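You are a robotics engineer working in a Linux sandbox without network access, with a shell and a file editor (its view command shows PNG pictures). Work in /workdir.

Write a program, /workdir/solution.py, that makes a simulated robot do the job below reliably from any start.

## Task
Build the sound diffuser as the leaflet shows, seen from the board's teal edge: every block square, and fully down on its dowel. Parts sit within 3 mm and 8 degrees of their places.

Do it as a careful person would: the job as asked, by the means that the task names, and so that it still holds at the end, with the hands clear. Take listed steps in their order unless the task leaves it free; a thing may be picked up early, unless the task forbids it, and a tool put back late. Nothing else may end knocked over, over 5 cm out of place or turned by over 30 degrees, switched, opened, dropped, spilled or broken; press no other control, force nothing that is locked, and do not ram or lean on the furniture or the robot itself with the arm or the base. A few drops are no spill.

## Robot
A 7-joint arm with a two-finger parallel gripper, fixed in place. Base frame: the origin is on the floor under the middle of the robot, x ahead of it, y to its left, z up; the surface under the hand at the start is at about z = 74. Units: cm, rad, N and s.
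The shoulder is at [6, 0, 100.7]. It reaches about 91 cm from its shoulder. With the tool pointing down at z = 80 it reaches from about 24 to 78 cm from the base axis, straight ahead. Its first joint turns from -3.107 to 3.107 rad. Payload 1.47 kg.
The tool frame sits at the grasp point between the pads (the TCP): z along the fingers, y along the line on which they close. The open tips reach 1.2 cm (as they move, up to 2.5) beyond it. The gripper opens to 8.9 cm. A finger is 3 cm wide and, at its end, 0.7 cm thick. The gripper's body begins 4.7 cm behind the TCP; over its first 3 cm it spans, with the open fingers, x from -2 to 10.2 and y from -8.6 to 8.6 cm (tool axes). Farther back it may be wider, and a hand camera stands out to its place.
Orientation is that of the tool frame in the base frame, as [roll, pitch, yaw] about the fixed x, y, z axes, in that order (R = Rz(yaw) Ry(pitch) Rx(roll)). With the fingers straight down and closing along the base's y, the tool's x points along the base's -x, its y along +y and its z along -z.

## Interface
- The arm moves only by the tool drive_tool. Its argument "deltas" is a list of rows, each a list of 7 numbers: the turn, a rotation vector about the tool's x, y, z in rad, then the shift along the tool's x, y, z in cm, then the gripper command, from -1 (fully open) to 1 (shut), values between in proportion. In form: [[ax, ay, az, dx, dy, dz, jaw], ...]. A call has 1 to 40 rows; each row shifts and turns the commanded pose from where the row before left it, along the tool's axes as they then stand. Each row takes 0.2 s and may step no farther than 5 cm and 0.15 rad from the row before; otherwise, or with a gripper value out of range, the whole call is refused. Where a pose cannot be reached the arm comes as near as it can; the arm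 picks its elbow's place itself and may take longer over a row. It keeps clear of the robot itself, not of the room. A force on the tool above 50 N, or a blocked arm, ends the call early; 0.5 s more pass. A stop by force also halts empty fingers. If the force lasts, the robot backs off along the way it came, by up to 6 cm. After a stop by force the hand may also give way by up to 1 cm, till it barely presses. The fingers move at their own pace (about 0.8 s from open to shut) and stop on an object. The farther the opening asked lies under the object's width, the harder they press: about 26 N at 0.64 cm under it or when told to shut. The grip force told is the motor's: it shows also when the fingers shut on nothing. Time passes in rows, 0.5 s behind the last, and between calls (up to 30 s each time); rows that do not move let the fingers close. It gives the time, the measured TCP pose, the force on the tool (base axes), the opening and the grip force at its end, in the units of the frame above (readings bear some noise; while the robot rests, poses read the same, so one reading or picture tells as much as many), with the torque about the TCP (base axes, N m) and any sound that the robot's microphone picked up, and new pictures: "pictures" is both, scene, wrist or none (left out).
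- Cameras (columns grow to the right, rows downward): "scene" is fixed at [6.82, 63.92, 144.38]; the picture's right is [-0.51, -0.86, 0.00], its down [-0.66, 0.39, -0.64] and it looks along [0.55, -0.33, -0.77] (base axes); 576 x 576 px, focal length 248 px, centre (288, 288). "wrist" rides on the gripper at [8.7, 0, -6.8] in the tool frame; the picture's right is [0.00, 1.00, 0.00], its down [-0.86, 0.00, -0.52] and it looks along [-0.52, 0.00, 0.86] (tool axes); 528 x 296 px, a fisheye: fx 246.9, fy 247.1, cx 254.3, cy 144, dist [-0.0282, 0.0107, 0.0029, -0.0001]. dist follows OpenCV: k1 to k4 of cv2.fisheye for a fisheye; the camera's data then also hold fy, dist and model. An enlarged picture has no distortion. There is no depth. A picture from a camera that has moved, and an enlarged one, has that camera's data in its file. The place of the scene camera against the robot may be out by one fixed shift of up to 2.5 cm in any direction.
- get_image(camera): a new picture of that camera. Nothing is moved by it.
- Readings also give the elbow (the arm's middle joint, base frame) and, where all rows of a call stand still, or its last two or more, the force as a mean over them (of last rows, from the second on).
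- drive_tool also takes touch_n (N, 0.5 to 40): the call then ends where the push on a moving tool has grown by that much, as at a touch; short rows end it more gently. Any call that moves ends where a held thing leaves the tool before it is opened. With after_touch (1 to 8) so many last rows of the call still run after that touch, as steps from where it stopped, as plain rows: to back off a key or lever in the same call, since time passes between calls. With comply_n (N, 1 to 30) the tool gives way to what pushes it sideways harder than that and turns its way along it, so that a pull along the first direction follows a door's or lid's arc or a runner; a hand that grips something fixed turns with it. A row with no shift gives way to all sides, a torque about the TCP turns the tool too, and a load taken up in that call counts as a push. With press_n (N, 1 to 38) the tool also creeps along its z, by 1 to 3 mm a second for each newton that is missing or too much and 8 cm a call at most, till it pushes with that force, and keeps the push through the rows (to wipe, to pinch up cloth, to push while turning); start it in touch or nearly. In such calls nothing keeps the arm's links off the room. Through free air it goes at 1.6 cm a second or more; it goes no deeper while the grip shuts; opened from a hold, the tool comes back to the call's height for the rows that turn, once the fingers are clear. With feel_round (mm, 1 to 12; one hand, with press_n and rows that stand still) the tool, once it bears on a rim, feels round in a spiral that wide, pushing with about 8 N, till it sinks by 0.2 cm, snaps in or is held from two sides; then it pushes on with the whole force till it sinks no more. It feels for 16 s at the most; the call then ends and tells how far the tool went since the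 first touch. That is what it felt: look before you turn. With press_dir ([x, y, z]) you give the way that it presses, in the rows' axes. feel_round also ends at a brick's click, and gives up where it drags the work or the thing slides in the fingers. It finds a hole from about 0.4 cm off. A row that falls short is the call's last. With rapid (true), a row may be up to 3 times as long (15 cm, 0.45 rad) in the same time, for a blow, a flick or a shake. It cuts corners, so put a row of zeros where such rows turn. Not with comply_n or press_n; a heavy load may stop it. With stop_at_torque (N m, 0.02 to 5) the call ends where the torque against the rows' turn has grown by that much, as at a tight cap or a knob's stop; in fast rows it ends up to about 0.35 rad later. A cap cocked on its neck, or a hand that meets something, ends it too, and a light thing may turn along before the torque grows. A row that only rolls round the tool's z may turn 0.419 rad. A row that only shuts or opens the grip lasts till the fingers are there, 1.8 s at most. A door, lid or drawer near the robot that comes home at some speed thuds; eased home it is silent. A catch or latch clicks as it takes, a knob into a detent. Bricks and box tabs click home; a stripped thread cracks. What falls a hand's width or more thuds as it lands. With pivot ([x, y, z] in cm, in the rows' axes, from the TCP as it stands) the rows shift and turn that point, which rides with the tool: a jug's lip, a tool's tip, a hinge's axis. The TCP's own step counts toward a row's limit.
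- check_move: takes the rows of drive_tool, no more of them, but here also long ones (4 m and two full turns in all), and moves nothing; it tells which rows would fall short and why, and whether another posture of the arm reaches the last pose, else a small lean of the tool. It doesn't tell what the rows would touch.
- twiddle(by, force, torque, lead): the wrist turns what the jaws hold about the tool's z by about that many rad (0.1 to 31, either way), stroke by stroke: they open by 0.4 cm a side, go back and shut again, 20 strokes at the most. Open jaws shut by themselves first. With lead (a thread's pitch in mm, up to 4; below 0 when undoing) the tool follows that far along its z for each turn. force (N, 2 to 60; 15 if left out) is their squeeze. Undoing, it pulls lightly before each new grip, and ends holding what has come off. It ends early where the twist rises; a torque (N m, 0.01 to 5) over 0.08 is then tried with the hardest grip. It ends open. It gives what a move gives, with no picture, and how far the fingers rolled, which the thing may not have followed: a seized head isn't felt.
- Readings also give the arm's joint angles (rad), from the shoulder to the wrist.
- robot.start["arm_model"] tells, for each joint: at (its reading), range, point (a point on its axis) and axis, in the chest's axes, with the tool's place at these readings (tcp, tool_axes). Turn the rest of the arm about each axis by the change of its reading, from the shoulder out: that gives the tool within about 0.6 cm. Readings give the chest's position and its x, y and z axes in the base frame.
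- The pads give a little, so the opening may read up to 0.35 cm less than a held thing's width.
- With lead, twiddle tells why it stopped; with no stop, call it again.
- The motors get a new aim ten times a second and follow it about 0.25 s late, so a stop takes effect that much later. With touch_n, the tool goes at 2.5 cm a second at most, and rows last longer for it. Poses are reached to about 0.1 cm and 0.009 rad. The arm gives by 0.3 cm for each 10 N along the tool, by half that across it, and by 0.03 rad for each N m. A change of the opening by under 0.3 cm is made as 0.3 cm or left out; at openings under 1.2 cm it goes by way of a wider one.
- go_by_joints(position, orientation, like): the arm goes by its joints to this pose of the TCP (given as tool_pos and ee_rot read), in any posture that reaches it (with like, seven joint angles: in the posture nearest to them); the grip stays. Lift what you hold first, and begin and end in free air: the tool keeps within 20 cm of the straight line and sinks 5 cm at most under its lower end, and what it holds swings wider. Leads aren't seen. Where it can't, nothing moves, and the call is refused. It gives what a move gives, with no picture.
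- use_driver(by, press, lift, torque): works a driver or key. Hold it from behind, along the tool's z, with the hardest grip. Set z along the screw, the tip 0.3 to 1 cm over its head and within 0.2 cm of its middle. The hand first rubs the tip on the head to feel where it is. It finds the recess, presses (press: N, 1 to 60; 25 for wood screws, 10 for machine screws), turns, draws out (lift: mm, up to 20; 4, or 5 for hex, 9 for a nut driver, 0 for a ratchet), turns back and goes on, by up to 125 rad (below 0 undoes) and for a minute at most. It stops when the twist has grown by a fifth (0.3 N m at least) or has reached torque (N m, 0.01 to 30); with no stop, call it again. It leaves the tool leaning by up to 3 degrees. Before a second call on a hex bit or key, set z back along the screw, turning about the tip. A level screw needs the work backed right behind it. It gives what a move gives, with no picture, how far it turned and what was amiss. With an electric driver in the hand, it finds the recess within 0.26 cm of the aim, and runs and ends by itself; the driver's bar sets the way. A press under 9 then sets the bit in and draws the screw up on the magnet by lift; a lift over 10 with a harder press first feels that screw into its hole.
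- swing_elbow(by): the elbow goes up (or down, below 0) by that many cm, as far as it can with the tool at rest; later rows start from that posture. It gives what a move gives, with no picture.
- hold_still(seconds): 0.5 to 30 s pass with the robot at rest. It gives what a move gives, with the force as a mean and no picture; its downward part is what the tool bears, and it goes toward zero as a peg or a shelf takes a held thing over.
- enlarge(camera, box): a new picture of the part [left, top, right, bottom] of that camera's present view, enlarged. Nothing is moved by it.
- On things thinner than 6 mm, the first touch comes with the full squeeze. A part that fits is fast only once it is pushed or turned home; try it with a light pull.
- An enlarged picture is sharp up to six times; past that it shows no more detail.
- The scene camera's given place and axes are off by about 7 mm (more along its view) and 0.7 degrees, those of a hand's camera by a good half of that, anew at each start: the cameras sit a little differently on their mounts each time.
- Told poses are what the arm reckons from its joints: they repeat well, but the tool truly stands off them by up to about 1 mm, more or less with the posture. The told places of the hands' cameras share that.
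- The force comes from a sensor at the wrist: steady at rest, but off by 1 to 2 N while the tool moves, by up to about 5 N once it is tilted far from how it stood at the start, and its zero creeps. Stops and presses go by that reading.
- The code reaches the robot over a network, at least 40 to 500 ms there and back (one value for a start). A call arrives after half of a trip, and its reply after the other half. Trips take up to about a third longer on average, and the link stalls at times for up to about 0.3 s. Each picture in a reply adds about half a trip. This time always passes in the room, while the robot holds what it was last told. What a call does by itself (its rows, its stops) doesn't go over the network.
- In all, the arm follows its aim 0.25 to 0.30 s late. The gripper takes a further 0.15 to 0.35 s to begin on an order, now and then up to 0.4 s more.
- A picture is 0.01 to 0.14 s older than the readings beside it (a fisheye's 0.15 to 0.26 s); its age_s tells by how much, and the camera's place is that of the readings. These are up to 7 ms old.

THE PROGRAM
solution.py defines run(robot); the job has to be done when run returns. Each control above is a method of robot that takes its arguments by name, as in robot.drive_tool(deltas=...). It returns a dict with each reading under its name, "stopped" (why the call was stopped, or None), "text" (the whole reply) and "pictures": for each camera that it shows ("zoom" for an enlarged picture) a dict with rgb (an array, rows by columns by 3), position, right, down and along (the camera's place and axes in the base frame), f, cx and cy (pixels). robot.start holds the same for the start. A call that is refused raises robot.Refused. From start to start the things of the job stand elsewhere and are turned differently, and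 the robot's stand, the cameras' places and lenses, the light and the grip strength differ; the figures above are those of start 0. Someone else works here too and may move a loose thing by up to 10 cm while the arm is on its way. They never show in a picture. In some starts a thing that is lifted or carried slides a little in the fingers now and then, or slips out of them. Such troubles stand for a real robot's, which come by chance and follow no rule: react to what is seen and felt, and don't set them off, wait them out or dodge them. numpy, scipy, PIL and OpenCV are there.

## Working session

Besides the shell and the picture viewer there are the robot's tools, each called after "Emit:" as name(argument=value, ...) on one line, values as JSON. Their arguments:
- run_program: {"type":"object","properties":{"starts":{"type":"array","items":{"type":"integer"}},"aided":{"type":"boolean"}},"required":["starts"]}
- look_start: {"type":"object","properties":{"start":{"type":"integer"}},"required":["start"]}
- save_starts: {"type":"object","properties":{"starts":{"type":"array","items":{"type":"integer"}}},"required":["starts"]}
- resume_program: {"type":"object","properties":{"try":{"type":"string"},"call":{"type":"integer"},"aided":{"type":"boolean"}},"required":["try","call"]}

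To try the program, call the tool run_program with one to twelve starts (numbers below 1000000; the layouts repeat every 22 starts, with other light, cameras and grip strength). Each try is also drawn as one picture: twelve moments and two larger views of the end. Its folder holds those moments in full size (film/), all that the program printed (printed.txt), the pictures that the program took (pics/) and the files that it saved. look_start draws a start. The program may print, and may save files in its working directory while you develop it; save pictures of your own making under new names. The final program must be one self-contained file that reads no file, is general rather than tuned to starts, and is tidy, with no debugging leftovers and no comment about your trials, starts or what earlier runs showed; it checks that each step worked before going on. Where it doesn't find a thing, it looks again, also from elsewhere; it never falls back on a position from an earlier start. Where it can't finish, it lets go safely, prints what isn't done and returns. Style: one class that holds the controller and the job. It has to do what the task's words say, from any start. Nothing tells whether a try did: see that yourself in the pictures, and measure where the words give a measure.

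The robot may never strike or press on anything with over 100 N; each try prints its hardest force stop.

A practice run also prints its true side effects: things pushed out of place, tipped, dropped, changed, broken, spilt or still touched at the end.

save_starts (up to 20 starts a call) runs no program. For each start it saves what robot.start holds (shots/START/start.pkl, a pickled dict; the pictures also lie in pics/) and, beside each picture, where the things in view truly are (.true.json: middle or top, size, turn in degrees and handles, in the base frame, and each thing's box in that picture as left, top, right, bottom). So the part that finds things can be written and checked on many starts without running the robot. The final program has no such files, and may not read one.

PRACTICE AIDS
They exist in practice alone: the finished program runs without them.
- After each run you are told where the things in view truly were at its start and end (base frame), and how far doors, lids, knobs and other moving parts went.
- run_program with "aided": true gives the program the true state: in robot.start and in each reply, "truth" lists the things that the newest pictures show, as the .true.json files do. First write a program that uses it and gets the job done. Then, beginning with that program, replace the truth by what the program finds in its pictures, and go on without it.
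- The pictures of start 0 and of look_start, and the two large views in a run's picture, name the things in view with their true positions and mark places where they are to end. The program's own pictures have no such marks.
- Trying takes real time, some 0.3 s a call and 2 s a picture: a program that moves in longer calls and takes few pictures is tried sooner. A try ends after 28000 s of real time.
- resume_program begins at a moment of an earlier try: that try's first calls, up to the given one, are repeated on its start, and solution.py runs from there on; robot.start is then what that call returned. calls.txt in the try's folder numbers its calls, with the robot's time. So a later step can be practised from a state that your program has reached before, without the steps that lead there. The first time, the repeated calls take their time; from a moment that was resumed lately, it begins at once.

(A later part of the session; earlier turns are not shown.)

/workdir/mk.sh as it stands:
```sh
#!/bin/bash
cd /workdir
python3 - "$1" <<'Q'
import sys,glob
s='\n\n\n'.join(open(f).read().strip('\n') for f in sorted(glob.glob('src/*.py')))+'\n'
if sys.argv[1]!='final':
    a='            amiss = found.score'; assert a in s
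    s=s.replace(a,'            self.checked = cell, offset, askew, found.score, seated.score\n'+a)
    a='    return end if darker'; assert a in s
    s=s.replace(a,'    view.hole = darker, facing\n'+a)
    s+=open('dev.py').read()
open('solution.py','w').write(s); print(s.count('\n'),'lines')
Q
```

```bash
cd /workdir && cp -r src src_023 && cat src/c_pics.py src/d_board.py src/f_leaf.py; awk 'length>110{print FILENAME": "FNR}' src/*.py
```

```text
# ---------------------------------------------------------------- pictures

def project(view, points):
    """Pixel (column, row) of each point; far outside the picture for those behind the camera."""
    q = local(view.pose, points)
    ahead = np.maximum(q[..., 2], 1e-3)
    if view.dist is None:
        scale = 1 / ahead
    else:
        radius = np.maximum(np.hypot(q[..., 0], q[..., 1]), 1e-9)
        angle = np.arctan2(radius, ahead)
        scale = angle * np.polyval([*view.dist[::-1], 1.0], angle ** 2) / radius
    return q[..., :2] * scale[..., None] * view.focal + view.centre


def rays(view, pixels):
    """Unit directions through pixels."""
    q = (np.asarray(pixels, float) - view.centre) / view.focal
    if view.dist is not None:
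        bent = np.maximum(np.linalg.norm(q, axis=-1), 1e-9)
        angle = bent
        for _ in range(5):
            angle = bent / np.polyval([*view.dist[::-1], 1.0], angle ** 2)
        q = q * (np.tan(np.minimum(angle, 1.5)) / bent)[..., None]
    return unit(np.concatenate([q, np.ones_like(q[..., :1])], -1)) @ view.pose[1].T


def sample(image, pixels):
    """The image's values at pixels (an array of rows by columns by 2); 0 outside of it."""
    pixels = np.clip(pixels, -9, 9999).astype(np.float32)
    return cv2.remap(image, pixels[..., 0], pixels[..., 1], cv2.INTER_LINEAR)


def ramp(x, zero, one):
    return np.clip((x - zero) / (one - zero), 0, 1)


def band(x, low, high, soft):
    return ramp(x, low - soft, low + soft) * ramp(x, high + soft, high - soft)


def guess_white(rgb):
    """The colour of the brighter grey things among these pixels."""
    pixels = rgb.reshape(-1, 3).astype(np.float32)
    bright = pixels.mean(1)
    grey = pixels.min(1) > 0.7 * pixels.max(1)
    grey &= bright >= np.percentile(bright[grey], 65) if grey.any() else True
    return np.median(pixels[grey], 0) if grey.any() else np.full(3, 180.0)


def tones(rgb, white):
    """Hue (degrees), chroma and lightness from the logarithms of a colour, against white."""
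    red, green, blue = np.moveaxis(np.log((rgb + 4.0) / (white + 4.0)).astype(np.float32), -1, 0)
    warm, yellow = red - green, green - blue
    return (np.degrees(np.arctan2(yellow, warm)), np.hypot(warm, yellow),
            np.maximum(red, np.maximum(green, blue)))


def colour_maps(rgb, white):
    """For each of the kit's colours, how well each pixel fits it (0 to 1)."""
    hue, chroma, light = tones(rgb, white)
    glare = 0.1 * ramp(light, -0.1, 0.15)  # the brightest faces look paler than they are
    return {
        "blue": band(hue, -158, -100, 8) * ramp(chroma, 0.08, 0.2),
        "red": band(hue, -12, 22, 4) * ramp(chroma + 0.25 * light, 0.08, 0.2),
        "brown": (band(hue, 12, 52, 5) * band(chroma, 0.1, 0.55, 0.04) * ramp(light, -0.35, -0.6)),
        "tan": band(hue, 52, 80, 5) * ramp(chroma + glare, 0.24, 0.32) * ramp(light, -1.5, -1.2),
        "teal": band(hue % 360, 150, 200, 10) * ramp(chroma, 0.08, 0.3),
    }


def usable_pixels(view, opening):
    """1 where the picture shows the room, 0 where it shows the hand or the lens's dark rim."""
    mask = np.ones(view.rgb.shape[:2], np.uint8)
    if view.dist is not None:
        mask[cv2.blur(view.rgb, (5, 5)).max(2) < 8] = 0
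    for low, high in [*finger_boxes(opening), HAND_BOXES[0]]:
        corners = place(view.hand, box_corners(np.maximum(low, [-9, -9, -6]), high))
        outline = np.clip(project(view, corners), -3000, 3000).astype(np.int32)
        cv2.fillConvexPoly(mask, cv2.convexHull(outline), 0)
    mask[[0, -1]] = mask[:, [0, -1]] = 0
    return cv2.erode(mask, np.ones((5, 5))).astype(np.float32)


def camera_pose(view, mount):
    """Where the camera truly was, given its mount's error."""
    return compose(view.told, (mount[:3], turn(mount[3:])))


def unseen(view, points, boxes):
    """Which points lie outside the picture, behind the hand or behind one of the boxes."""
    hidden = sample(view.usable, project(view, points)[None])[0] < 0.99
    return hidden | (entry(view.pose[0], points - view.pose[0], boxes) < 0.99)


def depth_map(view, boxes):
    """For each pixel, how far it is to the nearest of the boxes; 999 if it shows none."""
    pixels = lattice(*map(np.arange, view.usable.shape))[..., ::-1]
    return np.float32(entry(view.pose[0], rays(view, pixels), boxes))


def find_edges(view, image, points, tangents, reach, signs=None):
    """Searches across each projected edge point, reach cm either way, for a step in the image.

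    With signs, only a step of that sign counts (toward the tangent's right, in the picture).
    Returns the steps' pixels, the search directions, the steps' heights and their offsets.
    """
    pixels = project(view, points)
    across = unit(project(view, points + 0.05 * tangents) - pixels) @ [[0, 1], [-1, 0]]
    span = max(reach * view.focal[0] / np.linalg.norm(points - view.pose[0], axis=1).mean(), 2.0)
    offsets = np.arange(-np.ceil(span) - 1.5, np.ceil(span) + 1.6, 0.5)
    profile = sample(image, pixels[:, None] + across[:, None] * offsets[:, None])
    slope = profile[:, 4:] - profile[:, :-4]
    offsets = offsets[2:-2]
    step = np.linalg.norm(slope, axis=-1) if signs is None else slope * signs[:, None]
    peaks = (step[:, 1:-1] > step[:, :-2]) & (step[:, 1:-1] >= step[:, 2:])
    merit = peaks * np.sqrt(np.maximum(step[:, 1:-1], 0)) / (1 + (offsets[1:-1] / span) ** 2)
    index, best = np.arange(len(points)), merit.argmax(1) + 1
    before, at, after = (step[index, best + k] for k in (-1, 0, 1))
    bend = np.minimum(before - 2 * at + after, -1e-6)
    offset = offsets[best] + np.clip(0.25 * (before - after) / bend, -0.5, 0.5)
    return pixels + across * offset[:, None], across, at * (merit.max(1) > 0), offset


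def mark_errors(view, pose, marks):
    """How many pixels each mark lies from the edge point that it belongs to."""
    return ((project(view, place(pose, marks[:, :3])) - marks[:, 3:5]) * marks[:, 5:7]).sum(1)


def fit_pose(views, pose, free, reaches, measure, stiffness=0.3):
    """Moves a thing along the free directions (rows of six, as nudge takes them) onto its edges.

    measure(view, pose, reach) gives the marks; stiffness is in pixels for each cm or rad.
    """
    x = np.zeros(len(free))
    prior = np.eye(len(free)) * stiffness ** 2

    def errors(x):
        moved = nudge(pose, x @ free)
        return np.concatenate([mark_errors(view, moved, found) for view, found in zip(views, marks)])

    for reach in reaches:
        marks = [measure(view, nudge(pose, x @ free), reach) for view in views]
        left = errors(x)
        slopes = np.column_stack([(errors(x + 1e-3 * d) - left) / 1e-3 for d in np.eye(len(x))])
        change = np.zeros(len(x))
        for scale in (8, 4, 2, 1, 0.7, 0.7):
            weighted = slopes.T / (1 + ((left + slopes @ change) / scale) ** 2)
            change = -np.linalg.solve(weighted @ slopes + prior, weighted @ left + prior @ x)
        x += change
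    return nudge(pose, x @ free)
# ---------------------------------------------------------------- the board

def table_map(centre, radius, step):
    """A square of points on the table."""
    line = np.arange(-radius, radius + step / 2, step)
    return lattice(centre[0] + line, centre[1] + line, [TABLE_Z])[:, :, 0]


def spot_board(view, centre):
    """The board's rough pose, as a wooden rectangle with a teal edge, or None."""
    step = 0.6
    ground = table_map(centre, 80, step) + BOARD_THICK * UP
    pixels = project(view, ground)
    wood, teal = (sample(view.colours[name], pixels) for name in ("tan", "teal"))
    teal = cv2.dilate(teal, np.ones((2, 2)))
    patch = table_map([0, 0], 30 * step, step)
    best, found = 0.5, None
    for yaw in np.radians(np.arange(0, 360, 4)):
        x, y, _ = np.moveaxis(patch @ spin(yaw), -1, 0)
        beyond = np.maximum(np.abs(x) - BOARD_HALF, np.maximum(y - BOARD_FAR, TEAL_INNER - y))
        inside, round_it = beyond < 0, (beyond > 0) & (beyond < 2)
        stripe = (np.abs(x) < BOARD_HALF) & (y > BOARD_NEAR) & (y < TEAL_INNER)
        wooden = cv2.filter2D(wood, -1, inside / inside.sum() - round_it / round_it.sum())
        score = wooden * np.sqrt(np.maximum(cv2.filter2D(teal, -1, stripe / stripe.sum()), 0))
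        if score.max() > best:
            best = score.max()
            found = ground[np.unravel_index(score.argmax(), score.shape)], spin(yaw)
    return found


def board_marks(view, board, reach, boxes):
    """Measures the outline of the board's top: points on the board, pixels and directions."""
    x, inset = BOARD_HALF, BOARD_HALF - 0.8
    lines = [((x, TEAL_INNER), (x, BOARD_FAR), 0), ((x, BOARD_FAR), (-x, BOARD_FAR), 0),
             ((-x, BOARD_FAR), (-x, TEAL_INNER), 0), ((-inset, TEAL_INNER), (inset, TEAL_INNER), 1)]
    rgb = view.smooth / view.white * 200
    images = [rgb[..., 0] - rgb[..., 2], rgb[..., 0] - rgb[..., 1]]
    eye, marks = local(board, view.pose[0]), []
    for start, end, striped in lines:
        start, end = np.array([*start, 0.0]), np.array([*end, 0.0])
        points, tangent = np.linspace(start, end, 42)[1:-1], unit(end - start)
        if not striped and (eye - start) @ np.cross(tangent, UP) > 0:
            continue  # the side's wood, not the top's, would make this outline
        points = points[~unseen(view, place(board, points), boxes)]
        if len(points):
            pixels, across, step, _ = find_edges(view, images[striped].astype(np.float32),
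                                                 place(board, points), board[1] @ tangent, reach,
                                                 -np.ones(len(points)))
            marks.append(np.hstack([points, pixels, across])[step > 6])
    return np.vstack(marks) if marks else np.zeros((0, 7))


def calibrate(views, rough):
    """Fits the camera's mount and the board's pose to views from all round.

    Returns these and the median error in pixels.
    """
    spread = np.array([0.4] * 3 + [0.007] * 3 + [9, 9, 0.1, 0.002, 0.002, 1])

    def errors(x):
        for view in views:
            view.pose = camera_pose(view, x[:6])
        return np.concatenate([mark_errors(view, nudge(rough, x[6:]), found)
                               for view, found in zip(views, marks)] + [2 * x / spread])

    x, marks = np.zeros(12), []
    for reach in (1.5, 0.7, 0.3, 0.15):
        errors(x)
        marks = [board_marks(view, nudge(rough, x[6:]), reach, ()) for view in views]
        x = least_squares(errors, x, x_scale=spread, loss="soft_l1", f_scale=0.5, max_nfev=25).x
    left = np.abs(errors(x)[:-12])
    return x[:6], nudge(rough, x[6:]), np.median(left) if len(left) > 300 else np.inf


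# ---------------------------------------------------------------- the leaflet

def quadrangles(view):
    """The corners, as rays, of each dark four-sided patch; clockwise in the picture."""
    light = np.log(view.smooth + 4).mean(2)
    paper = cv2.morphologyEx(light, cv2.MORPH_CLOSE, np.ones((151, 151)))
    mask = cv2.morphologyEx(np.uint8(light < paper - 0.28), cv2.MORPH_OPEN, np.ones((4, 4)))
    for outline in cv2.findContours(mask, cv2.RETR_LIST, cv2.CHAIN_APPROX_NONE)[0]:
        hull = cv2.convexHull(outline)
        corners = cv2.approxPolyDP(hull, 0.04 * cv2.arcLength(hull, True), True)[:, 0]
        if len(corners) != 4 or cv2.contourArea(outline) < max(700, 0.85 * cv2.contourArea(hull)):
            continue
        corners, rim, sides = rays(view, corners), rays(view, outline[:, 0]), []
        for start, end in zip(corners, np.roll(corners, -1, 0)):
            side = unit(np.cross(start, end))
            for share in (0.1, 0.04):
                on_it = rim[np.abs(rim @ side) < share * np.linalg.norm(end - start)]
                side = np.linalg.eigh(on_it.T @ on_it)[1][:, 0]
            sides.append(side)
        corners = unit(np.cross(np.roll(sides, 1, 0), sides))
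        yield corners * np.sign(corners @ rim[0])[:, None]


def read_panel(view):
    """Reads the leaflet's picture from above: the colour for each cell, and the corners' rays."""
    outline = [(-BOARD_HALF, BOARD_FAR), (BOARD_HALF, BOARD_FAR),
               (BOARD_HALF, BOARD_NEAR), (-BOARD_HALF, BOARD_NEAR)]
    cells = list(itertools.product(range(COLUMNS), range(ROWS)))
    patch = lattice(*[np.linspace(-0.9, 0.9, 4)] * 2).reshape(-1, 2)
    spots = np.array([cell_centre(cell)[:2] + patch for cell in cells])
    margins = lattice(np.linspace(-9, 9, 16), [BOARD_FAR - 0.6, BOARD_NEAR + 0.6]).swapaxes(0, 1)
    for corners in quadrangles(view):
        for first in range(4):
            ordered = np.roll(corners, -first, 0)
            warp = cv2.getPerspectiveTransform(np.float32(outline),
                                               np.float32(project(view, view.pose[0] + ordered)))
            pixels = cv2.perspectiveTransform(np.vstack([spots, margins]), warp)
            shades = np.log((sample(view.smooth, pixels) + 4) / (view.white + 4))
            *colours, wood, stripe = np.median(shades, 1)
            uneven = shades[:-2].std(1).max()
            if uneven > 0.15 or stripe[0] > stripe[1] or wood[0] < wood[1]:
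                continue
            names = [printed_colour(shade, colours) for shade in colours]
            plan = {cell: name for cell, name in zip(cells, names) if name}
            if set(plan.values()) == set(HEIGHT):
                return SimpleNamespace(plan=plan, corners=ordered, eye=view.pose[0])
    return None


def printed_colour(shade, shades):
    """The block that a cell of the picture stands for; None for the bare board."""
    red, green, blue = shade
    if blue > red:
        return "blue"
    if red - green > 0.3 and red - green > 3 * (green - blue):
        return "red"
    level = green - max(other[1] for other in shades)
    return "tan" if level > -0.15 else "brown" if level < -0.62 else None


def meeting_point(eyes, directions):
    """The point nearest to all of these lines."""
    across = np.eye(3) - directions[:, :, None] * directions[:, None]
    return np.linalg.solve(across.sum(0), np.einsum("nij,nj->i", across, eyes))


def leaflet_box(panels):
    """A box round the leaflet and its prop, from readings of its picture at two or more places."""
    eyes = np.array([panel.eye for panel in panels])
    corners = np.array([meeting_point(eyes, np.array([panel.corners[k] for panel in panels]))
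                        for k in range(4)])
    right = (corners[1] + corners[2] - corners[0] - corners[3]) * [1, 1, 0] / 2
    out = unit(np.cross(right, corners[0] + corners[1] - corners[2] - corners[3]))
    sheet = corners.mean(0), np.column_stack([unit(right), np.cross(out, unit(right)), out])
    return boxed(sheet, *LEAFLET_EXTENT * np.linalg.norm(right))
```

```bash
cd /workdir && ./mk.sh final && python3 - <<'E'
import ast,re,builtins
s=open('solution.py').read(); t=ast.parse(s)
names=[n.id for n in ast.walk(t) if isinstance(n,ast.Name) and isinstance(n.ctx,ast.Load)]+[n.attr for n in ast.walk(t) if isinstance(n,ast.Attribute)]
defs=[n.name for n in ast.walk(t) if isinstance(n,ast.FunctionDef)]
consts=[x.id for n in t.body if isinstance(n,ast.Assign) for x in ast.walk(n) if isinstance(x,ast.Name) and isinstance(x.ctx,ast.Store)]
imports=[(a.asname or a.name) for n in t.body if isinstance(n,(ast.Import,ast.ImportFrom)) for a in n.names]
print('unused',[d for d in defs+consts+imports if d not in names and d!='__init__'])
bound={n.id for n in ast.walk(t) if isinstance(n,ast.Name) and isinstance(n.ctx,ast.Store)}|{a.arg for n in ast.walk(t) if isinstance(n,ast.arguments) for a in n.args+n.kwonlyargs+[x for x in (n.vararg,n.kwarg) if x]}|set(defs+imports)|{n.name for n in ast.walk(t) if isinstance(n,(ast.ClassDef,ast.ExceptHandler))}|set(dir(builtins))
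print('undefined',{n.id for n in ast.walk(t) if isinstance(n,ast.Name)}-bound)
print('classes',[n.name for n in t.body if isinstance(n,ast.ClassDef)])
E
grep -n -i -E "open\(|pickle|truth|trial|debug|start [0-9]|print\(" solution.py; ls runs/023_start143
```

```text
1508 lines
unused []
undefined set()
classes ['Diffuser']
1480:                print(f"Looking again: {error}.")
1497:            print("The diffuser is built.")
1500:            print(f"Not finished: {error}. Blocks still to be set: {', '.join(left) or 'none'}.")
1504:            print(f"The hand could not be taken clear: {error}.")
calls.pkl
calls.txt
film
film.png
log.pkl
pics
printed.txt
solution.py
trace.txt
```

Emit:
run_program(starts=[200,201,202,203,204,205,206,207,208,209,210,211])

```text
start 200: the program ran to its end; ended at 1084 s after 531 calls; force stops 0; side effects: none; picture: runs/024_start200/film.png
truly, at the start (base frame, cm): medium diffuser block middle [13.6, 48.7, 77.8], turned 121.0 degrees; short diffuser block middle [18.2, 35.8, 75.3], turned 87.0 degrees; tall diffuser block middle [39.7, 60.3, 79.1], turned -6.0 degrees; low diffuser block middle [24.6, 28.4, 76.5], turned -90.0 degrees; medium diffuser block middle [28.9, 52.8, 77.8], turned 51.0 degrees; low diffuser block middle [66.1, 25.7, 76.5], turned 77.0 degrees; tall diffuser block middle [59.3, 19.4, 79.1], turned 128.0 degrees; medium diffuser block middle [47.4, 10.7, 77.8], turned -104.0 degrees; short diffuser block middle [75.6, 19.5, 75.3], turned -119.0 degrees; medium diffuser block middle [8.1, 54.9, 77.8], turned -96.0 degrees; low diffuser block middle [33.0, 22.1, 76.5], turned 49.0 degrees; short diffuser block middle [27.8, 68.2, 75.3], turned 58.0 degrees; tall diffuser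 block middle [77.3, 11.1, 79.1], turned -70.0 degrees; tall diffuser block middle [22.4, 73.0, 79.1], turned 30.0 degrees; low diffuser block middle [16.6, 66.6, 76.5], turned -57.0 degrees; short diffuser block middle [28.8, 41.4, 75.3], turned 177.0 degrees
truly, at the end (base frame, cm): medium diffuser block middle [41.7, 34.7, 79.3], turned 45.0 degrees; short diffuser block middle [47.5, 40.6, 76.8], turned 135.0 degrees; tall diffuser block middle [44.6, 37.7, 80.6], turned -45.0 degrees; low diffuser block middle [41.7, 40.6, 78.0], turned -135.0 degrees; medium diffuser block middle [56.3, 31.8, 79.3], turned 45.0 degrees; low diffuser block middle [44.6, 31.8, 78.0], turned 45.0 degrees; tall diffuser block middle [50.5, 37.7, 80.6], turned 135.0 degrees; medium diffuser block middle [50.5, 31.8, 79.3], turned -45.0 degrees; short diffuser block middle [41.7, 28.9, 76.8], turned -45.0 degrees; medium diffuser block middle [44.6, 43.5, 79.3], turned -135.0 degrees; low diffuser block middle [53.4, 34.7, 78.0], turned 45.0 degrees; short diffuser block middle [47.6, 28.9, 76.8], turned 135.0 degrees; tall diffuser block middle [50.4, 25.9, 80.6], turned -45.0 degrees; tall diffuser block middle [35.8, 34.7, 80.6], turned -45.0 degrees; low diffuser block middle [47.6, 23.0, 78.0], turned 135.0 degrees; short diffuser block middle [53.4, 28.9, 76.8], turned -135.0 degrees
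The diffuser is built.

start 201: the program ran to its end; ended at 1415 s after 703 calls; force stops 0; side effects: none; picture: runs/024_start201/film.png
truly, at the start (base frame, cm): medium diffuser block middle [54.1, 19.6, 77.8], turned -81.0 degrees; short diffuser block middle [71.8, 22.0, 75.3], turned -34.0 degrees; tall diffuser block middle [70.8, 32.9, 79.1], turned 56.0 degrees; low diffuser block middle [40.5, -5.3, 76.5], turned -174.0 degrees; medium diffuser block middle [45.9, 41.8, 77.8], turned 148.0 degrees; low diffuser block middle [38.5, -12.1, 76.5], turned 171.0 degrees; tall diffuser block middle [68.7, -22.5, 79.1], turned -49.0 degrees; medium diffuser block middle [37.3, -44.5, 77.8], turned 73.0 degrees; short diffuser block middle [49.3, -29.1, 75.3], turned 139.0 degrees; medium diffuser block middle [43.7, 29.3, 77.8], turned 90.0 degrees; low diffuser block middle [51.0, -37.0, 76.5], turned 132.0 degrees; short diffuser block middle [69.9, 5.5, 75.3], turned 9.0 degrees; tall diffuser block middle [71.2, -3.5, 79.1], turned 4.0 degrees; tall diffuser block middle [42.3, 21.6, 79.1], turned 152.0 degrees; low diffuser block middle [59.4, 25.6, 76.5], turned 2.0 degrees; short diffuser block middle [60.2, 35.2, 75.3], turned 58.0 degrees
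truly, at the end (base frame, cm): medium diffuser block middle [62.3, 9.3, 79.3], turned -90.0 degrees; short diffuser block middle [58.2, -7.2, 76.8], turned -180.0 degrees; tall diffuser block middle [49.9, 9.3, 80.6], turned 0.0 degrees; low diffuser block middle [54.0, 1.1, 78.0], turned 179.0 degrees; medium diffuser block middle [62.3, -7.3, 79.3], turned 90.0 degrees; low diffuser block middle [49.9, 5.2, 78.0], turned 180.0 degrees; tall diffuser block middle [58.2, 5.2, 80.6], turned 0.0 degrees; medium diffuser block middle [58.2, -3.1, 79.3], turned 90.0 degrees; short diffuser block middle [62.3, 5.2, 76.8], turned -180.0 degrees; medium diffuser block middle [54.0, 5.2, 79.3], turned 0.0 degrees; low diffuser block middle [62.3, -3.1, 78.0], turned -180.0 degrees; short diffuser block middle [49.9, 1.0, 76.8], turned -90.0 degrees; tall diffuser block middle [62.3, 1.1, 80.6], turned 0.0 degrees; tall diffuser block middle [54.0, -7.3, 80.6], turned 90.0 degrees; low diffuser block middle [58.2, 9.3, 78.0], turned 0.0 degrees; short diffuser block middle [54.0, -3.1, 76.8], turned 0.0 degrees
Looking again: a block slipped out of the fingers.
Looking again: a block is not where it was.
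Looking again: a block slipped out of the fingers.
The diffuser is built.

start 202: the program ran to its end; ended at 1423 s after 728 calls; force stops 0; side effects: none; picture: runs/024_start202/film.png
truly, at the start (base frame, cm): medium diffuser block middle [3.6, 49.7, 77.8], turned -12.0 degrees; short diffuser block middle [6.4, 60.2, 75.3], turned 25.0 degrees; tall diffuser block middle [25.1, 31.2, 79.1], turned 91.0 degrees; low diffuser block middle [60.3, 21.6, 76.5], turned 180.0 degrees; medium diffuser block middle [30.7, 48.6, 77.8], turned -41.0 degrees; low diffuser block middle [59.1, 12.3, 76.5], turned 110.0 degrees; tall diffuser block middle [55.3, 3.7, 79.1], turned -14.0 degrees; medium diffuser block middle [71.6, 16.4, 77.8], turned -46.0 degrees; short diffuser block middle [78.3, 7.9, 75.3], turned 87.0 degrees; medium diffuser block middle [18.4, 46.3, 77.8], turned 57.0 degrees; low diffuser block middle [33.8, 21.2, 76.5], turned 177.0 degrees; short diffuser block middle [23.9, 55.5, 75.3], turned 99.0 degrees; tall diffuser block middle [79.3, 18.2, 79.1], turned -87.0 degrees; tall diffuser block middle [14.0, 57.3, 79.1], turned 30.0 degrees; low diffuser block middle [40.5, 60.6, 76.5], turned 74.0 degrees; short diffuser block middle [10.7, 41.7, 75.3], turned 77.0 degrees
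truly, at the end (base frame, cm): medium diffuser block middle [41.0, 47.1, 79.3], turned -45.0 degrees; short diffuser block middle [44.0, 32.5, 76.8], turned -45.0 degrees; tall diffuser block middle [41.0, 41.3, 80.6], turned 45.0 degrees; low diffuser block middle [41.0, 35.4, 78.0], turned -135.0 degrees; medium diffuser block middle [38.1, 38.3, 79.3], turned -45.0 degrees; low diffuser block middle [49.8, 38.3, 78.0], turned 135.0 degrees; tall diffuser block middle [46.9, 41.3, 80.6], turned 45.0 degrees; medium diffuser block middle [46.9, 35.4, 79.3], turned -45.0 degrees; short diffuser block middle [38.0, 32.5, 76.8], turned 136.0 degrees; medium diffuser block middle [52.7, 35.4, 79.3], turned 45.0 degrees; low diffuser block middle [43.9, 26.6, 78.0], turned 135.0 degrees; short diffuser block middle [49.8, 32.5, 76.8], turned 135.0 degrees; tall diffuser block middle [32.2, 38.3, 80.6], turned -45.0 degrees; tall diffuser block middle [46.8, 29.5, 80.6], turned -45.0 degrees; low diffuser block middle [38.0, 44.2, 78.0], turned 46.0 degrees; short diffuser block middle [44.0, 44.2, 76.8], turned 44.0 degrees
Looking again: a block slipped out of the fingers.
Looking again: a block slipped out of the fingers.
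Looking again: a block slipped out of the fingers.
The diffuser is built.

start 203: the program ran to its end; ended at 1678 s after 865 calls; force stops 0; side effects: none; picture: runs/024_start203/film.png
truly, at the start (base frame, cm): medium diffuser block middle [33.1, 56.7, 77.8], turned 168.0 degrees; short diffuser block middle [17.5, 59.8, 75.3], turned 127.0 degrees; tall diffuser block middle [24.2, 48.5, 79.1], turned -126.0 degrees; low diffuser block middle [45.4, 20.5, 76.5], turned -12.0 degrees; medium diffuser block middle [37.2, 25.5, 77.8], turned 7.0 degrees; low diffuser block middle [73.0, -1.4, 76.5], turned 89.0 degrees; tall diffuser block middle [58.7, 1.7, 79.1], turned 53.0 degrees; medium diffuser block middle [79.5, 16.8, 77.8], turned -150.0 degrees; short diffuser block middle [85.5, 9.4, 75.3], turned 125.0 degrees; medium diffuser block middle [26.4, 37.3, 77.8], turned -57.0 degrees; low diffuser block middle [59.0, 12.9, 76.5], turned -19.0 degrees; short diffuser block middle [43.6, 46.8, 75.3], turned 83.0 degrees; tall diffuser block middle [68.5, 22.7, 79.1], turned 74.0 degrees; tall diffuser block middle [25.0, 69.6, 79.1], turned 83.0 degrees; low diffuser block middle [41.7, 66.3, 76.5], turned 65.0 degrees; short diffuser block middle [12.4, 48.5, 75.3], turned 67.0 degrees
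truly, at the end (base frame, cm): medium diffuser block middle [51.6, 43.5, 79.3], turned 135.0 degrees; short diffuser block middle [54.6, 40.5, 76.8], turned 45.0 degrees; tall diffuser block middle [57.5, 37.6, 80.6], turned -135.0 degrees; low diffuser block middle [51.7, 31.7, 78.0], turned 45.0 degrees; medium diffuser block middle [63.4, 31.8, 79.3], turned 45.0 degrees; low diffuser block middle [60.4, 34.7, 78.0], turned 135.0 degrees; tall diffuser block middle [57.5, 25.9, 80.6], turned 135.0 degrees; medium diffuser block middle [48.7, 34.6, 79.3], turned -136.0 degrees; short diffuser block middle [48.7, 28.8, 76.8], turned 135.0 degrees; medium diffuser block middle [57.5, 31.7, 79.3], turned -45.0 degrees; low diffuser block middle [48.7, 40.5, 78.0], turned -45.0 degrees; short diffuser block middle [54.6, 28.8, 76.8], turned 135.0 degrees; tall diffuser block middle [51.6, 37.6, 80.6], turned 135.0 degrees; tall diffuser block middle [42.8, 34.6, 80.6], turned 45.0 degrees; low diffuser block middle [54.6, 22.9, 78.0], turned 45.0 degrees; short diffuser block middle [60.4, 28.8, 76.8], turned 135.0 degrees
Looking again: a block slipped out of the fingers.
Looking again: a block slipped out of the fingers.
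Looking again: a block slipped out of the fingers.
Looking again: a block slipped out of the fingers.
The diffuser is built.

start 204: the program ran to its end; ended at 1455 s after 842 calls; force stops 0; side effects: df low2 on the floor; picture: runs/024_start204/film.png
truly, at the start (base frame, cm): medium diffuser block middle [18.6, 40.7, 77.8], turned 66.0 degrees; short diffuser block middle [39.1, 57.4, 75.3], turned -130.0 degrees; tall diffuser block middle [53.1, 48.7, 79.1], turned 68.0 degrees; low diffuser block middle [64.8, -6.7, 76.5], turned -121.0 degrees; medium diffuser block middle [35.2, 49.4, 77.8], turned -26.0 degrees; low diffuser block middle [81.4, -1.8, 76.5], turned -152.0 degrees; tall diffuser block middle [49.4, 11.9, 79.1], turned 73.0 degrees; medium diffuser block middle [63.2, 8.8, 77.8], turned 130.0 degrees; short diffuser block middle [88.3, 10.5, 75.3], turned 114.0 degrees; medium diffuser block middle [40.0, 67.4, 77.8], turned 72.0 degrees; low diffuser block middle [89.9, 1.6, 76.5], turned 157.0 degrees; short diffuser block middle [30.7, 32.2, 75.3], turned 52.0 degrees; tall diffuser block middle [40.7, 19.3, 79.1], turned 173.0 degrees; tall diffuser block middle [12.8, 49.3, 79.1], turned 170.0 degrees; low diffuser block middle [45.6, 45.4, 76.5], turned 88.0 degrees; short diffuser block middle [28.6, 43.3, 75.3], turned 65.0 degrees
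truly, at the end (base frame, cm): medium diffuser block middle [18.6, 40.7, 77.8], turned 66.0 degrees; short diffuser block middle [64.1, 25.3, 76.8], turned -45.0 degrees; tall diffuser block middle [53.1, 48.7, 79.1], turned 68.0 degrees; low diffuser block middle [64.0, 31.2, 78.0], turned -45.0 degrees; medium diffuser block middle [35.2, 49.4, 77.8], turned -26.0 degrees; low diffuser block middle [49.4, 28.3, 78.0], turned -135.0 degrees; tall diffuser block middle [49.4, 11.9, 79.1], turned 73.0 degrees; medium diffuser block middle [63.2, 8.8, 77.8], turned 130.0 degrees; short diffuser block middle [52.3, 25.3, 76.8], turned 45.0 degrees; medium diffuser block middle [40.0, 67.4, 77.8], turned 72.0 degrees; low diffuser block middle [22.4, 14.0, 11.1], turned -151.0 degrees; short diffuser block middle [58.2, 37.1, 76.8], turned 45.0 degrees; tall diffuser block middle [41.8, 18.4, 79.1], turned 159.0 degrees; tall diffuser block middle [12.8, 49.3, 79.1], turned 170.0 degrees; low diffuser block middle [55.2, 28.3, 78.0], turned -45.0 degrees; short diffuser block middle [58.2, 25.3, 76.8], turned 45.0 degrees
Looking again: a block slipped out of the fingers.
Looking again: a block would not go onto its dowel.
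Looking again: a block slipped out of the fingers.
Looking again: the place for a block wasn't bare.
Looking again: the arm fell short of a pose.
Looking again: the arm fell short of a pose.
Looking again: the arm fell short of a pose.
Looking again: the arm fell short of a pose.
Looking again: the arm fell short of a pose.
Not finished: the arm fell short of a pose. Blocks still to be set: red, brown, brown, brown, brown, tan, tan, tan, tan.
The hand could not be taken clear: a block slipped out of the fingers.

start 205: the program ran to its end; ended at 1187 s after 536 calls; force stops 0; side effects: none; picture: runs/024_start205/film.png
truly, at the start (base frame, cm): medium diffuser block middle [37.2, 42.6, 77.8], turned -60.0 degrees; short diffuser block middle [69.8, 37.3, 75.3], turned -115.0 degrees; tall diffuser block middle [61.9, 27.2, 79.1], turned 84.0 degrees; low diffuser block middle [68.9, -23.7, 76.5], turned -105.0 degrees; medium diffuser block middle [33.4, 21.3, 77.8], turned 129.0 degrees; low diffuser block middle [49.5, -23.8, 76.5], turned 166.0 degrees; tall diffuser block middle [37.4, -24.9, 79.1], turned -45.0 degrees; medium diffuser block middle [36.5, 1.1, 77.8], turned 160.0 degrees; short diffuser block middle [35.4, -32.7, 75.3], turned -175.0 degrees; medium diffuser block middle [59.4, 40.1, 77.8], turned -43.0 degrees; low diffuser block middle [52.0, -32.7, 76.5], turned -72.0 degrees; short diffuser block middle [35.2, 34.9, 75.3], turned -25.0 degrees; tall diffuser block middle [58.8, -17.0, 79.1], turned 32.0 degrees; tall diffuser block middle [73.3, 44.6, 79.1], turned -62.0 degrees; low diffuser block middle [47.7, 44.6, 76.5], turned -71.0 degrees; short diffuser block middle [49.5, 28.7, 75.3], turned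 24.0 degrees
truly, at the end (base frame, cm): medium diffuser block middle [48.9, 10.2, 79.3], turned -90.0 degrees; short diffuser block middle [44.8, 6.1, 76.8], turned -90.0 degrees; tall diffuser block middle [53.1, 10.2, 80.6], turned 90.0 degrees; low diffuser block middle [57.2, 1.9, 78.0], turned -90.0 degrees; medium diffuser block middle [57.3, 14.3, 79.3], turned 90.0 degrees; low diffuser block middle [53.1, 14.4, 78.0], turned 180.0 degrees; tall diffuser block middle [57.2, 6.1, 80.6], turned 0.0 degrees; medium diffuser block middle [53.1, 1.9, 79.3], turned -180.0 degrees; short diffuser block middle [48.9, 1.9, 76.8], turned -90.0 degrees; medium diffuser block middle [57.2, -2.2, 79.3], turned -90.0 degrees; low diffuser block middle [44.8, 10.2, 78.0], turned 0.0 degrees; short diffuser block middle [53.1, -2.2, 76.8], turned -90.0 degrees; tall diffuser block middle [48.9, -2.2, 80.6], turned 90.0 degrees; tall diffuser block middle [44.8, 14.4, 80.6], turned -90.0 degrees; low diffuser block middle [48.9, 6.1, 78.0], turned -90.0 degrees; short diffuser block middle [57.2, 10.2, 76.8], turned 0.0 degrees
The diffuser is built.

start 206: the program ran to its end; ended at 1051 s after 608 calls; force stops 0; side effects: none; picture: runs/024_start206/film.png
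truly, at the start (base frame, cm): medium diffuser block middle [30.6, 57.7, 77.8], turned -61.0 degrees; short diffuser block middle [20.6, 39.0, 75.3], turned 127.0 degrees; tall diffuser block middle [36.2, 17.0, 79.1], turned -111.0 degrees; low diffuser block middle [48.8, 3.9, 76.5], turned 172.0 degrees; medium diffuser block middle [37.8, 66.7, 77.8], turned -158.0 degrees; low diffuser block middle [69.8, -8.3, 76.5], turned 156.0 degrees; tall diffuser block middle [78.2, 8.7, 79.1], turned -44.0 degrees; medium diffuser block middle [57.2, -0.9, 77.8], turned 77.0 degrees; short diffuser block middle [63.7, 14.6, 75.3], turned -178.0 degrees; medium diffuser block middle [27.5, 25.0, 77.8], turned 70.0 degrees; low diffuser block middle [67.3, -16.3, 76.5], turned -145.0 degrees; short diffuser block middle [20.6, 49.3, 75.3], turned 21.0 degrees; tall diffuser block middle [78.4, -4.8, 79.1], turned 38.0 degrees; tall diffuser block middle [32.3, 37.9, 79.1], turned 150.0 degrees; low diffuser block middle [37.6, 45.3, 76.5], turned -59.0 degrees; short diffuser block middle [45.4, 53.6, 75.3], turned 36.0 degrees
truly, at the end (base frame, cm): medium diffuser block middle [54.0, 28.3, 79.3], turned -45.0 degrees; short diffuser block middle [51.1, 25.4, 76.8], turned 135.0 degrees; tall diffuser block middle [48.1, 34.1, 80.6], turned -135.0 degrees; low diffuser block middle [56.9, 31.3, 78.0], turned -135.0 degrees; medium diffuser block middle [45.2, 31.2, 79.3], turned -135.0 degrees; low diffuser block middle [42.3, 28.3, 78.0], turned 135.0 degrees; tall diffuser block middle [54.0, 22.4, 80.6], turned -45.0 degrees; medium diffuser block middle [48.1, 40.1, 79.3], turned 135.0 degrees; short diffuser block middle [51.1, 37.1, 76.8], turned -136.0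 degrees; medium diffuser block middle [59.9, 28.3, 79.3], turned 44.0 degrees; low diffuser block middle [48.1, 28.3, 78.0], turned -135.0 degrees; short diffuser block middle [45.2, 25.3, 76.8], turned -46.0 degrees; tall diffuser block middle [39.3, 31.2, 80.6], turned 45.0 degrees; tall diffuser block middle [54.0, 34.1, 80.6], turned 135.0 degrees; low diffuser block middle [45.2, 37.1, 78.0], turned -45.0 degrees; short diffuser block middle [57.0, 25.4, 76.8], turned 45.0 degrees
Looking again: a block slipped out of the fingers.
The diffuser is built.

start 207: the program ran to its end; ended at 1470 s after 820 calls; force stops 0; side effects: none; picture: runs/024_start207/film.png
truly, at the start (base frame, cm): medium diffuser block middle [28.3, 69.2, 77.8], turned 20.0 degrees; short diffuser block middle [16.1, 66.9, 75.3], turned -124.0 degrees; tall diffuser block middle [2.0, 51.3, 79.1], turned -11.0 degrees; low diffuser block middle [60.3, 34.3, 76.5], turned 164.0 degrees; medium diffuser block middle [29.5, 58.1, 77.8], turned -99.0 degrees; low diffuser block middle [71.8, 23.7, 76.5], turned -20.0 degrees; tall diffuser block middle [59.1, 20.7, 79.1], turned 55.0 degrees; medium diffuser block middle [43.6, 17.9, 77.8], turned -32.0 degrees; short diffuser block middle [62.9, 9.1, 75.3], turned -163.0 degrees; medium diffuser block middle [14.2, 46.7, 77.8], turned -14.0 degrees; low diffuser block middle [49.9, 7.3, 76.5], turned 101.0 degrees; short diffuser block middle [30.0, 29.3, 75.3], turned -131.0 degrees; tall diffuser block middle [54.8, 12.4, 79.1], turned 95.0 degrees; tall diffuser block middle [35.0, 65.3, 79.1], turned -38.0 degrees; low diffuser block middle [15.8, 78.4, 76.5], turned 175.0 degrees; short diffuser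 block middle [20.2, 56.2, 75.3], turned -64.0 degrees
truly, at the end (base frame, cm): medium diffuser block middle [34.6, 41.8, 79.3], turned -45.0 degrees; short diffuser block middle [46.3, 36.0, 76.8], turned -134.0 degrees; tall diffuser block middle [43.4, 44.7, 80.6], turned -45.0 degrees; low diffuser block middle [37.6, 38.9, 78.0], turned 135.0 degrees; medium diffuser block middle [49.3, 38.9, 79.3], turned -135.0 degrees; low diffuser block middle [34.6, 47.7, 78.0], turned 45.0 degrees; tall diffuser block middle [37.5, 44.7, 80.6], turned 45.0 degrees; medium diffuser block middle [43.4, 38.9, 79.3], turned -45.0 degrees; short diffuser block middle [34.6, 36.0, 76.8], turned -135.0 degrees; medium diffuser block middle [37.5, 50.6, 79.3], turned -45.0 degrees; low diffuser block middle [31.7, 38.9, 78.0], turned 135.0 degrees; short diffuser block middle [40.5, 47.7, 76.8], turned -135.0 degrees; tall diffuser block middle [28.7, 41.8, 80.6], turned -45.0 degrees; tall diffuser block middle [43.4, 33.0, 80.6], turned -45.0 degrees; low diffuser block middle [40.5, 30.1, 78.0], turned 135.0 degrees; short diffuser block middle [40.5, 36.0, 76.8], turned 135.0 degrees
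Looking again: a block would not go onto its dowel.
Looking again: a block slipped out of the fingers.
Looking again: a block slipped out of the fingers.
The diffuser is built.

start 208: the program ran to its end; ended at 1108 s after 590 calls; force stops 0; side effects: none; picture: runs/024_start208/film.png
truly, at the start (base frame, cm): medium diffuser block middle [32.7, 29.6, 77.8], turned 126.0 degrees; short diffuser block middle [34.4, 57.4, 75.3], turned -15.0 degrees; tall diffuser block middle [52.4, 54.5, 79.1], turned 117.0 degrees; low diffuser block middle [50.1, -26.7, 76.5], turned -35.0 degrees; medium diffuser block middle [33.9, 18.9, 77.8], turned -19.0 degrees; low diffuser block middle [33.4, -12.7, 76.5], turned 112.0 degrees; tall diffuser block middle [41.8, -26.1, 79.1], turned -34.0 degrees; medium diffuser block middle [57.3, -3.5, 77.8], turned -142.0 degrees; short diffuser block middle [31.9, -1.5, 75.3], turned 171.0 degrees; medium diffuser block middle [40.1, 39.2, 77.8], turned 60.0 degrees; low diffuser block middle [44.9, -14.3, 76.5], turned -115.0 degrees; short diffuser block middle [59.8, 37.1, 75.3], turned 111.0 degrees; tall diffuser block middle [66.6, -20.0, 79.1], turned -23.0 degrees; tall diffuser block middle [77.2, 38.5, 79.1], turned 53.0 degrees; low diffuser block middle [48.5, 46.0, 76.5], turned 31.0 degrees; short diffuser block middle [51.6, 35.3, 75.3], turned 66.0 degrees
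truly, at the end (base frame, cm): medium diffuser block middle [57.3, 24.3, 79.3], turned 90.0 degrees; short diffuser block middle [57.3, 20.2, 76.8], turned -90.0 degrees; tall diffuser block middle [49.0, 7.7, 80.6], turned 90.0 degrees; low diffuser block middle [57.3, 11.8, 78.0], turned 0.0 degrees; medium diffuser block middle [53.2, 11.8, 79.3], turned -90.0 degrees; low diffuser block middle [44.9, 20.1, 78.0], turned 180.0 degrees; tall diffuser block middle [57.3, 16.0, 80.6], turned 0.0 degrees; medium diffuser block middle [49.0, 20.1, 79.3], turned 180.0 degrees; short diffuser block middle [44.9, 16.0, 76.8], turned 180.0 degrees; medium diffuser block middle [57.3, 7.7, 79.3], turned 0.0 degrees; low diffuser block middle [49.0, 16.0, 78.0], turned -90.0 degrees; short diffuser block middle [53.2, 7.7, 76.8], turned 90.0 degrees; tall diffuser block middle [53.2, 20.1, 80.6], turned 0.0 degrees; tall diffuser block middle [44.9, 24.3, 80.6], turned 0.0 degrees; low diffuser block middle [44.9, 7.7, 78.0], turned 0.0 degrees; short diffuser block middle [49.0, 11.8, 76.8], turned 0.0 degrees
Looking again: a block is not where it was.
The diffuser is built.

start 209: the program ran to its end; ended at 1404 s after 674 calls; force stops 0; side effects: none; picture: runs/024_start209/film.png
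truly, at the start (base frame, cm): medium diffuser block middle [45.0, 55.4, 77.8], turned 112.0 degrees; short diffuser block middle [16.9, 47.8, 75.3], turned 56.0 degrees; tall diffuser block middle [28.0, 28.4, 79.1], turned -178.0 degrees; low diffuser block middle [74.5, 2.0, 76.5], turned 159.0 degrees; medium diffuser block middle [3.7, 48.5, 77.8], turned 138.0 degrees; low diffuser block middle [65.1, 16.3, 76.5], turned -59.0 degrees; tall diffuser block middle [84.2, 1.3, 79.1], turned 160.0 degrees; medium diffuser block middle [60.8, 7.5, 77.8], turned 157.0 degrees; short diffuser block middle [66.8, -6.4, 75.3], turned 150.0 degrees; medium diffuser block middle [34.1, 49.9, 77.8], turned 7.0 degrees; low diffuser block middle [43.0, 10.2, 76.5], turned 52.0 degrees; short diffuser block middle [44.8, 71.3, 75.3], turned -12.0 degrees; tall diffuser block middle [39.8, 17.1, 79.1], turned -47.0 degrees; tall diffuser block middle [21.9, 54.4, 79.1], turned 35.0 degrees; low diffuser block middle [36.7, 60.9, 76.5], turned -126.0 degrees; short diffuser block middle [29.1, 40.7, 75.3], turned -27.0 degrees
truly, at the end (base frame, cm): medium diffuser block middle [45.2, 31.2, 79.3], turned -45.0 degrees; short diffuser block middle [51.1, 25.3, 76.8], turned 45.0 degrees; tall diffuser block middle [54.0, 22.4, 80.6], turned 135.0 degrees; low diffuser block middle [51.1, 19.5, 78.0], turned -135.0 degrees; medium diffuser block middle [54.0, 28.3, 79.3], turned 135.0 degrees; low diffuser block middle [57.0, 31.2, 78.0], turned -45.0 degrees; tall diffuser block middle [39.4, 31.2, 80.6], turned -135.0 degrees; medium diffuser block middle [48.1, 40.0, 79.3], turned -135.0 degrees; short diffuser block middle [51.1, 37.1, 76.8], turned 135.0 degrees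; medium diffuser block middle [59.9, 28.3, 79.3], turned -45.0 degrees; low diffuser block middle [45.2, 37.0, 78.0], turned 135.0 degrees; short diffuser block middle [45.2, 25.3, 76.8], turned -45.0 degrees; tall diffuser block middle [54.0, 34.1, 80.6], turned -46.0 degrees; tall diffuser block middle [48.1, 34.1, 80.6], turned 45.0 degrees; low diffuser block middle [48.2, 28.3, 78.0], turned 135.0 degrees; short diffuser block middle [56.9, 25.3, 76.8], turned -45.0 degrees
Looking again: a block slipped out of the fingers.
The diffuser is built.

start 210: the program ran to its end; ended at 1135 s after 587 calls; force stops 0; side effects: none; picture: runs/024_start210/film.png
truly, at the start (base frame, cm): medium diffuser block middle [15.1, 56.2, 77.8], turned -111.0 degrees; short diffuser block middle [24.1, 75.9, 75.3], turned -178.0 degrees; tall diffuser block middle [44.1, 62.5, 79.1], turned -64.0 degrees; low diffuser block middle [45.9, 13.4, 76.5], turned -54.0 degrees; medium diffuser block middle [6.7, 58.9, 77.8], turned -118.0 degrees; low diffuser block middle [31.1, 28.6, 76.5], turned -144.0 degrees; tall diffuser block middle [74.5, 13.2, 79.1], turned -4.0 degrees; medium diffuser block middle [61.4, 21.3, 77.8], turned 27.0 degrees; short diffuser block middle [58.1, 12.7, 75.3], turned -164.0 degrees; medium diffuser block middle [30.5, 43.4, 77.8], turned 166.0 degrees; low diffuser block middle [71.1, 22.6, 76.5], turned -85.0 degrees; short diffuser block middle [31.5, 67.3, 75.3], turned -177.0 degrees; tall diffuser block middle [74.9, -5.9, 79.1], turned 76.0 degrees; tall diffuser block middle [33.3, 58.9, 79.1], turned 27.0 degrees; low diffuser block middle [35.6, 48.6, 76.5], turned 14.0 degrees; short diffuser block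 middle [53.7, 52.0, 75.3], turned 25.0 degrees
truly, at the end (base frame, cm): medium diffuser block middle [59.9, 35.4, 79.3], turned -134.0 degrees; short diffuser block middle [45.2, 32.4, 76.8], turned 135.0 degrees; tall diffuser block middle [39.3, 38.3, 80.6], turned -45.0 degrees; low diffuser block middle [45.2, 44.1, 78.0], turned -45.0 degrees; medium diffuser block middle [45.2, 38.3, 79.3], turned -135.0 degrees; low diffuser block middle [56.9, 38.3, 78.0], turned -135.0 degrees; tall diffuser block middle [48.1, 41.2, 80.6], turned 45.0 degrees; medium diffuser block middle [48.1, 47.1, 79.3], turned 45.0 degrees; short diffuser block middle [51.1, 44.2, 76.8], turned -44.0 degrees; medium diffuser block middle [54.0, 35.4, 79.3], turned 135.0 degrees; low diffuser block middle [42.3, 35.3, 78.0], turned -135.0 degrees; short diffuser block middle [51.1, 32.4, 76.8], turned 135.0 degrees; tall diffuser block middle [54.0, 41.3, 80.6], turned 135.0 degrees; tall diffuser block middle [54.0, 29.5, 80.6], turned 45.0 degrees; low diffuser block middle [51.1, 26.5, 78.0], turned 45.0 degrees; short diffuser block middle [57.0, 32.4, 76.8], turned 45.0 degrees
Looking again: a block is not where it was.
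The diffuser is built.

start 211: the program ran to its end; ended at 1378 s after 785 calls; force stops 0; side effects: none; picture: runs/024_start211/film.png
truly, at the start (base frame, cm): medium diffuser block middle [38.1, 43.1, 77.8], turned 74.0 degrees; short diffuser block middle [26.4, 63.9, 75.3], turned 135.0 degrees; tall diffuser block middle [28.8, 25.6, 79.1], turned -177.0 degrees; low diffuser block middle [73.5, 7.3, 76.5], turned 100.0 degrees; medium diffuser block middle [19.5, 53.0, 77.8], turned 111.0 degrees; low diffuser block middle [48.0, 7.3, 76.5], turned 82.0 degrees; tall diffuser block middle [85.1, 5.0, 79.1], turned -57.0 degrees; medium diffuser block middle [64.2, -8.4, 77.8], turned 109.0 degrees; short diffuser block middle [63.5, 9.0, 75.3], turned 66.0 degrees; medium diffuser block middle [30.1, 54.0, 77.8], turned 53.0 degrees; low diffuser block middle [56.3, -1.6, 76.5], turned -167.0 degrees; short diffuser block middle [29.0, 38.2, 75.3], turned 123.0 degrees; tall diffuser block middle [81.1, 12.7, 79.1], turned 155.0 degrees; tall diffuser block middle [51.2, 63.5, 79.1], turned 111.0 degrees; low diffuser block middle [46.3, 48.8, 76.5], turned 92.0 degrees; short diffuser block middle [37.8, 16.3, 75.3], turned -95.0 degrees
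truly, at the end (base frame, cm): medium diffuser block middle [63.4, 24.7, 79.3], turned 45.0 degrees; short diffuser block middle [48.8, 21.8, 76.8], turned 46.0 degrees; tall diffuser block middle [57.6, 30.6, 80.6], turned -135.0 degrees; low diffuser block middle [54.6, 15.9, 78.0], turned 136.0 degrees; medium diffuser block middle [48.7, 27.7, 79.3], turned 45.0 degrees; low diffuser block middle [60.5, 27.7, 78.0], turned 135.0 degrees; tall diffuser block middle [57.6, 18.9, 80.6], turned -44.0 degrees; medium diffuser block middle [57.6, 24.7, 79.3], turned 135.0 degrees; short diffuser block middle [60.5, 21.8, 76.8], turned 45.0 degrees; medium diffuser block middle [51.7, 36.5, 79.3], turned 45.0 degrees; low diffuser block middle [51.7, 24.7, 78.0], turned -45.0 degrees; short diffuser block middle [54.6, 21.8, 76.8], turned 136.0 degrees; tall diffuser block middle [51.7, 30.6, 80.6], turned -135.0 degrees; tall diffuser block middle [42.9, 27.6, 80.6], turned 135.0 degrees; low diffuser block middle [48.7, 33.5, 78.0], turned 135.0 degrees; short diffuser block middle [54.6, 33.5, 76.8], turned -44.0 degrees
Looking again: a block slipped out of the fingers.
Looking again: a block is not where it was.
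Looking again: a block slipped out of the fingers.
The diffuser is built.
```

```bash
cd /workdir; wc -l runs/024_start204/calls.txt; head -3 runs/024_start204/calls.txt | cut -c1-300; tail -45 runs/024_start204/calls.txt | cut -c1-200; ls runs/024_start204/film; ls runs/024_start204/pics | tail -8
```

```text
782 runs/024_start204/calls.txt
1 3.5 s go_by_joints
2 5.5 s drive_tool
3 6.8 s hold_still
738 1377.3 s drive_tool
739 1378.6 s drive_tool
740 1383.0 s drive_tool
741 1384.4 s hold_still
742 1384.6 s get_image
743 1386.8 s drive_tool
744 1389.8 s drive_tool
745 1391.1 s hold_still
746 1391.4 s get_image
747 1393.5 s drive_tool
748 1396.5 s drive_tool
749 1397.8 s hold_still
750 1398.1 s get_image
751 1400.2 s drive_tool
752 1403.2 s drive_tool
753 1404.6 s hold_still
754 1404.8 s get_image
755 1407.0 s drive_tool
756 1409.0 s drive_tool
757 1410.3 s hold_still
758 1410.6 s get_image
759 1412.3 s drive_tool
760 1415.5 s drive_tool
761 1416.8 s hold_still
762 1417.1 s get_image
763 1418.8 s drive_tool
764 1422.0 s drive_tool
765 1423.4 s hold_still
766 1423.6 s get_image
767 1425.5 s drive_tool
768 1428.7 s drive_tool
769 1430.0 s hold_still
770 1430.2 s get_image
771 1432.1 s drive_tool
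772 1437.3 s drive_tool
773 1438.7 s hold_still
774 1438.9 s enlarge
775 1441.1 s drive_tool
776 1444.1 s drive_tool
777 1445.4 s hold_still
778 1445.6 s enlarge
779 1448.2 s drive_tool
780 1450.3 s drive_tool
781 1451.3 s go_by_joints
782 1455.1 s drive_tool
00_0s.png
01_40s.png
02_88s.png
03_131s.png
04_208s.png
05_342s.png
06_477s.png
07_743s.png
08_870s.png
09_1018s.png
10_1254s.png
11_1455s.png
882_wrist.json
882_wrist.png
887_wrist.json
887_wrist.png
892_zoom.json
892_zoom.png
897_zoom.json
897_zoom.png
```

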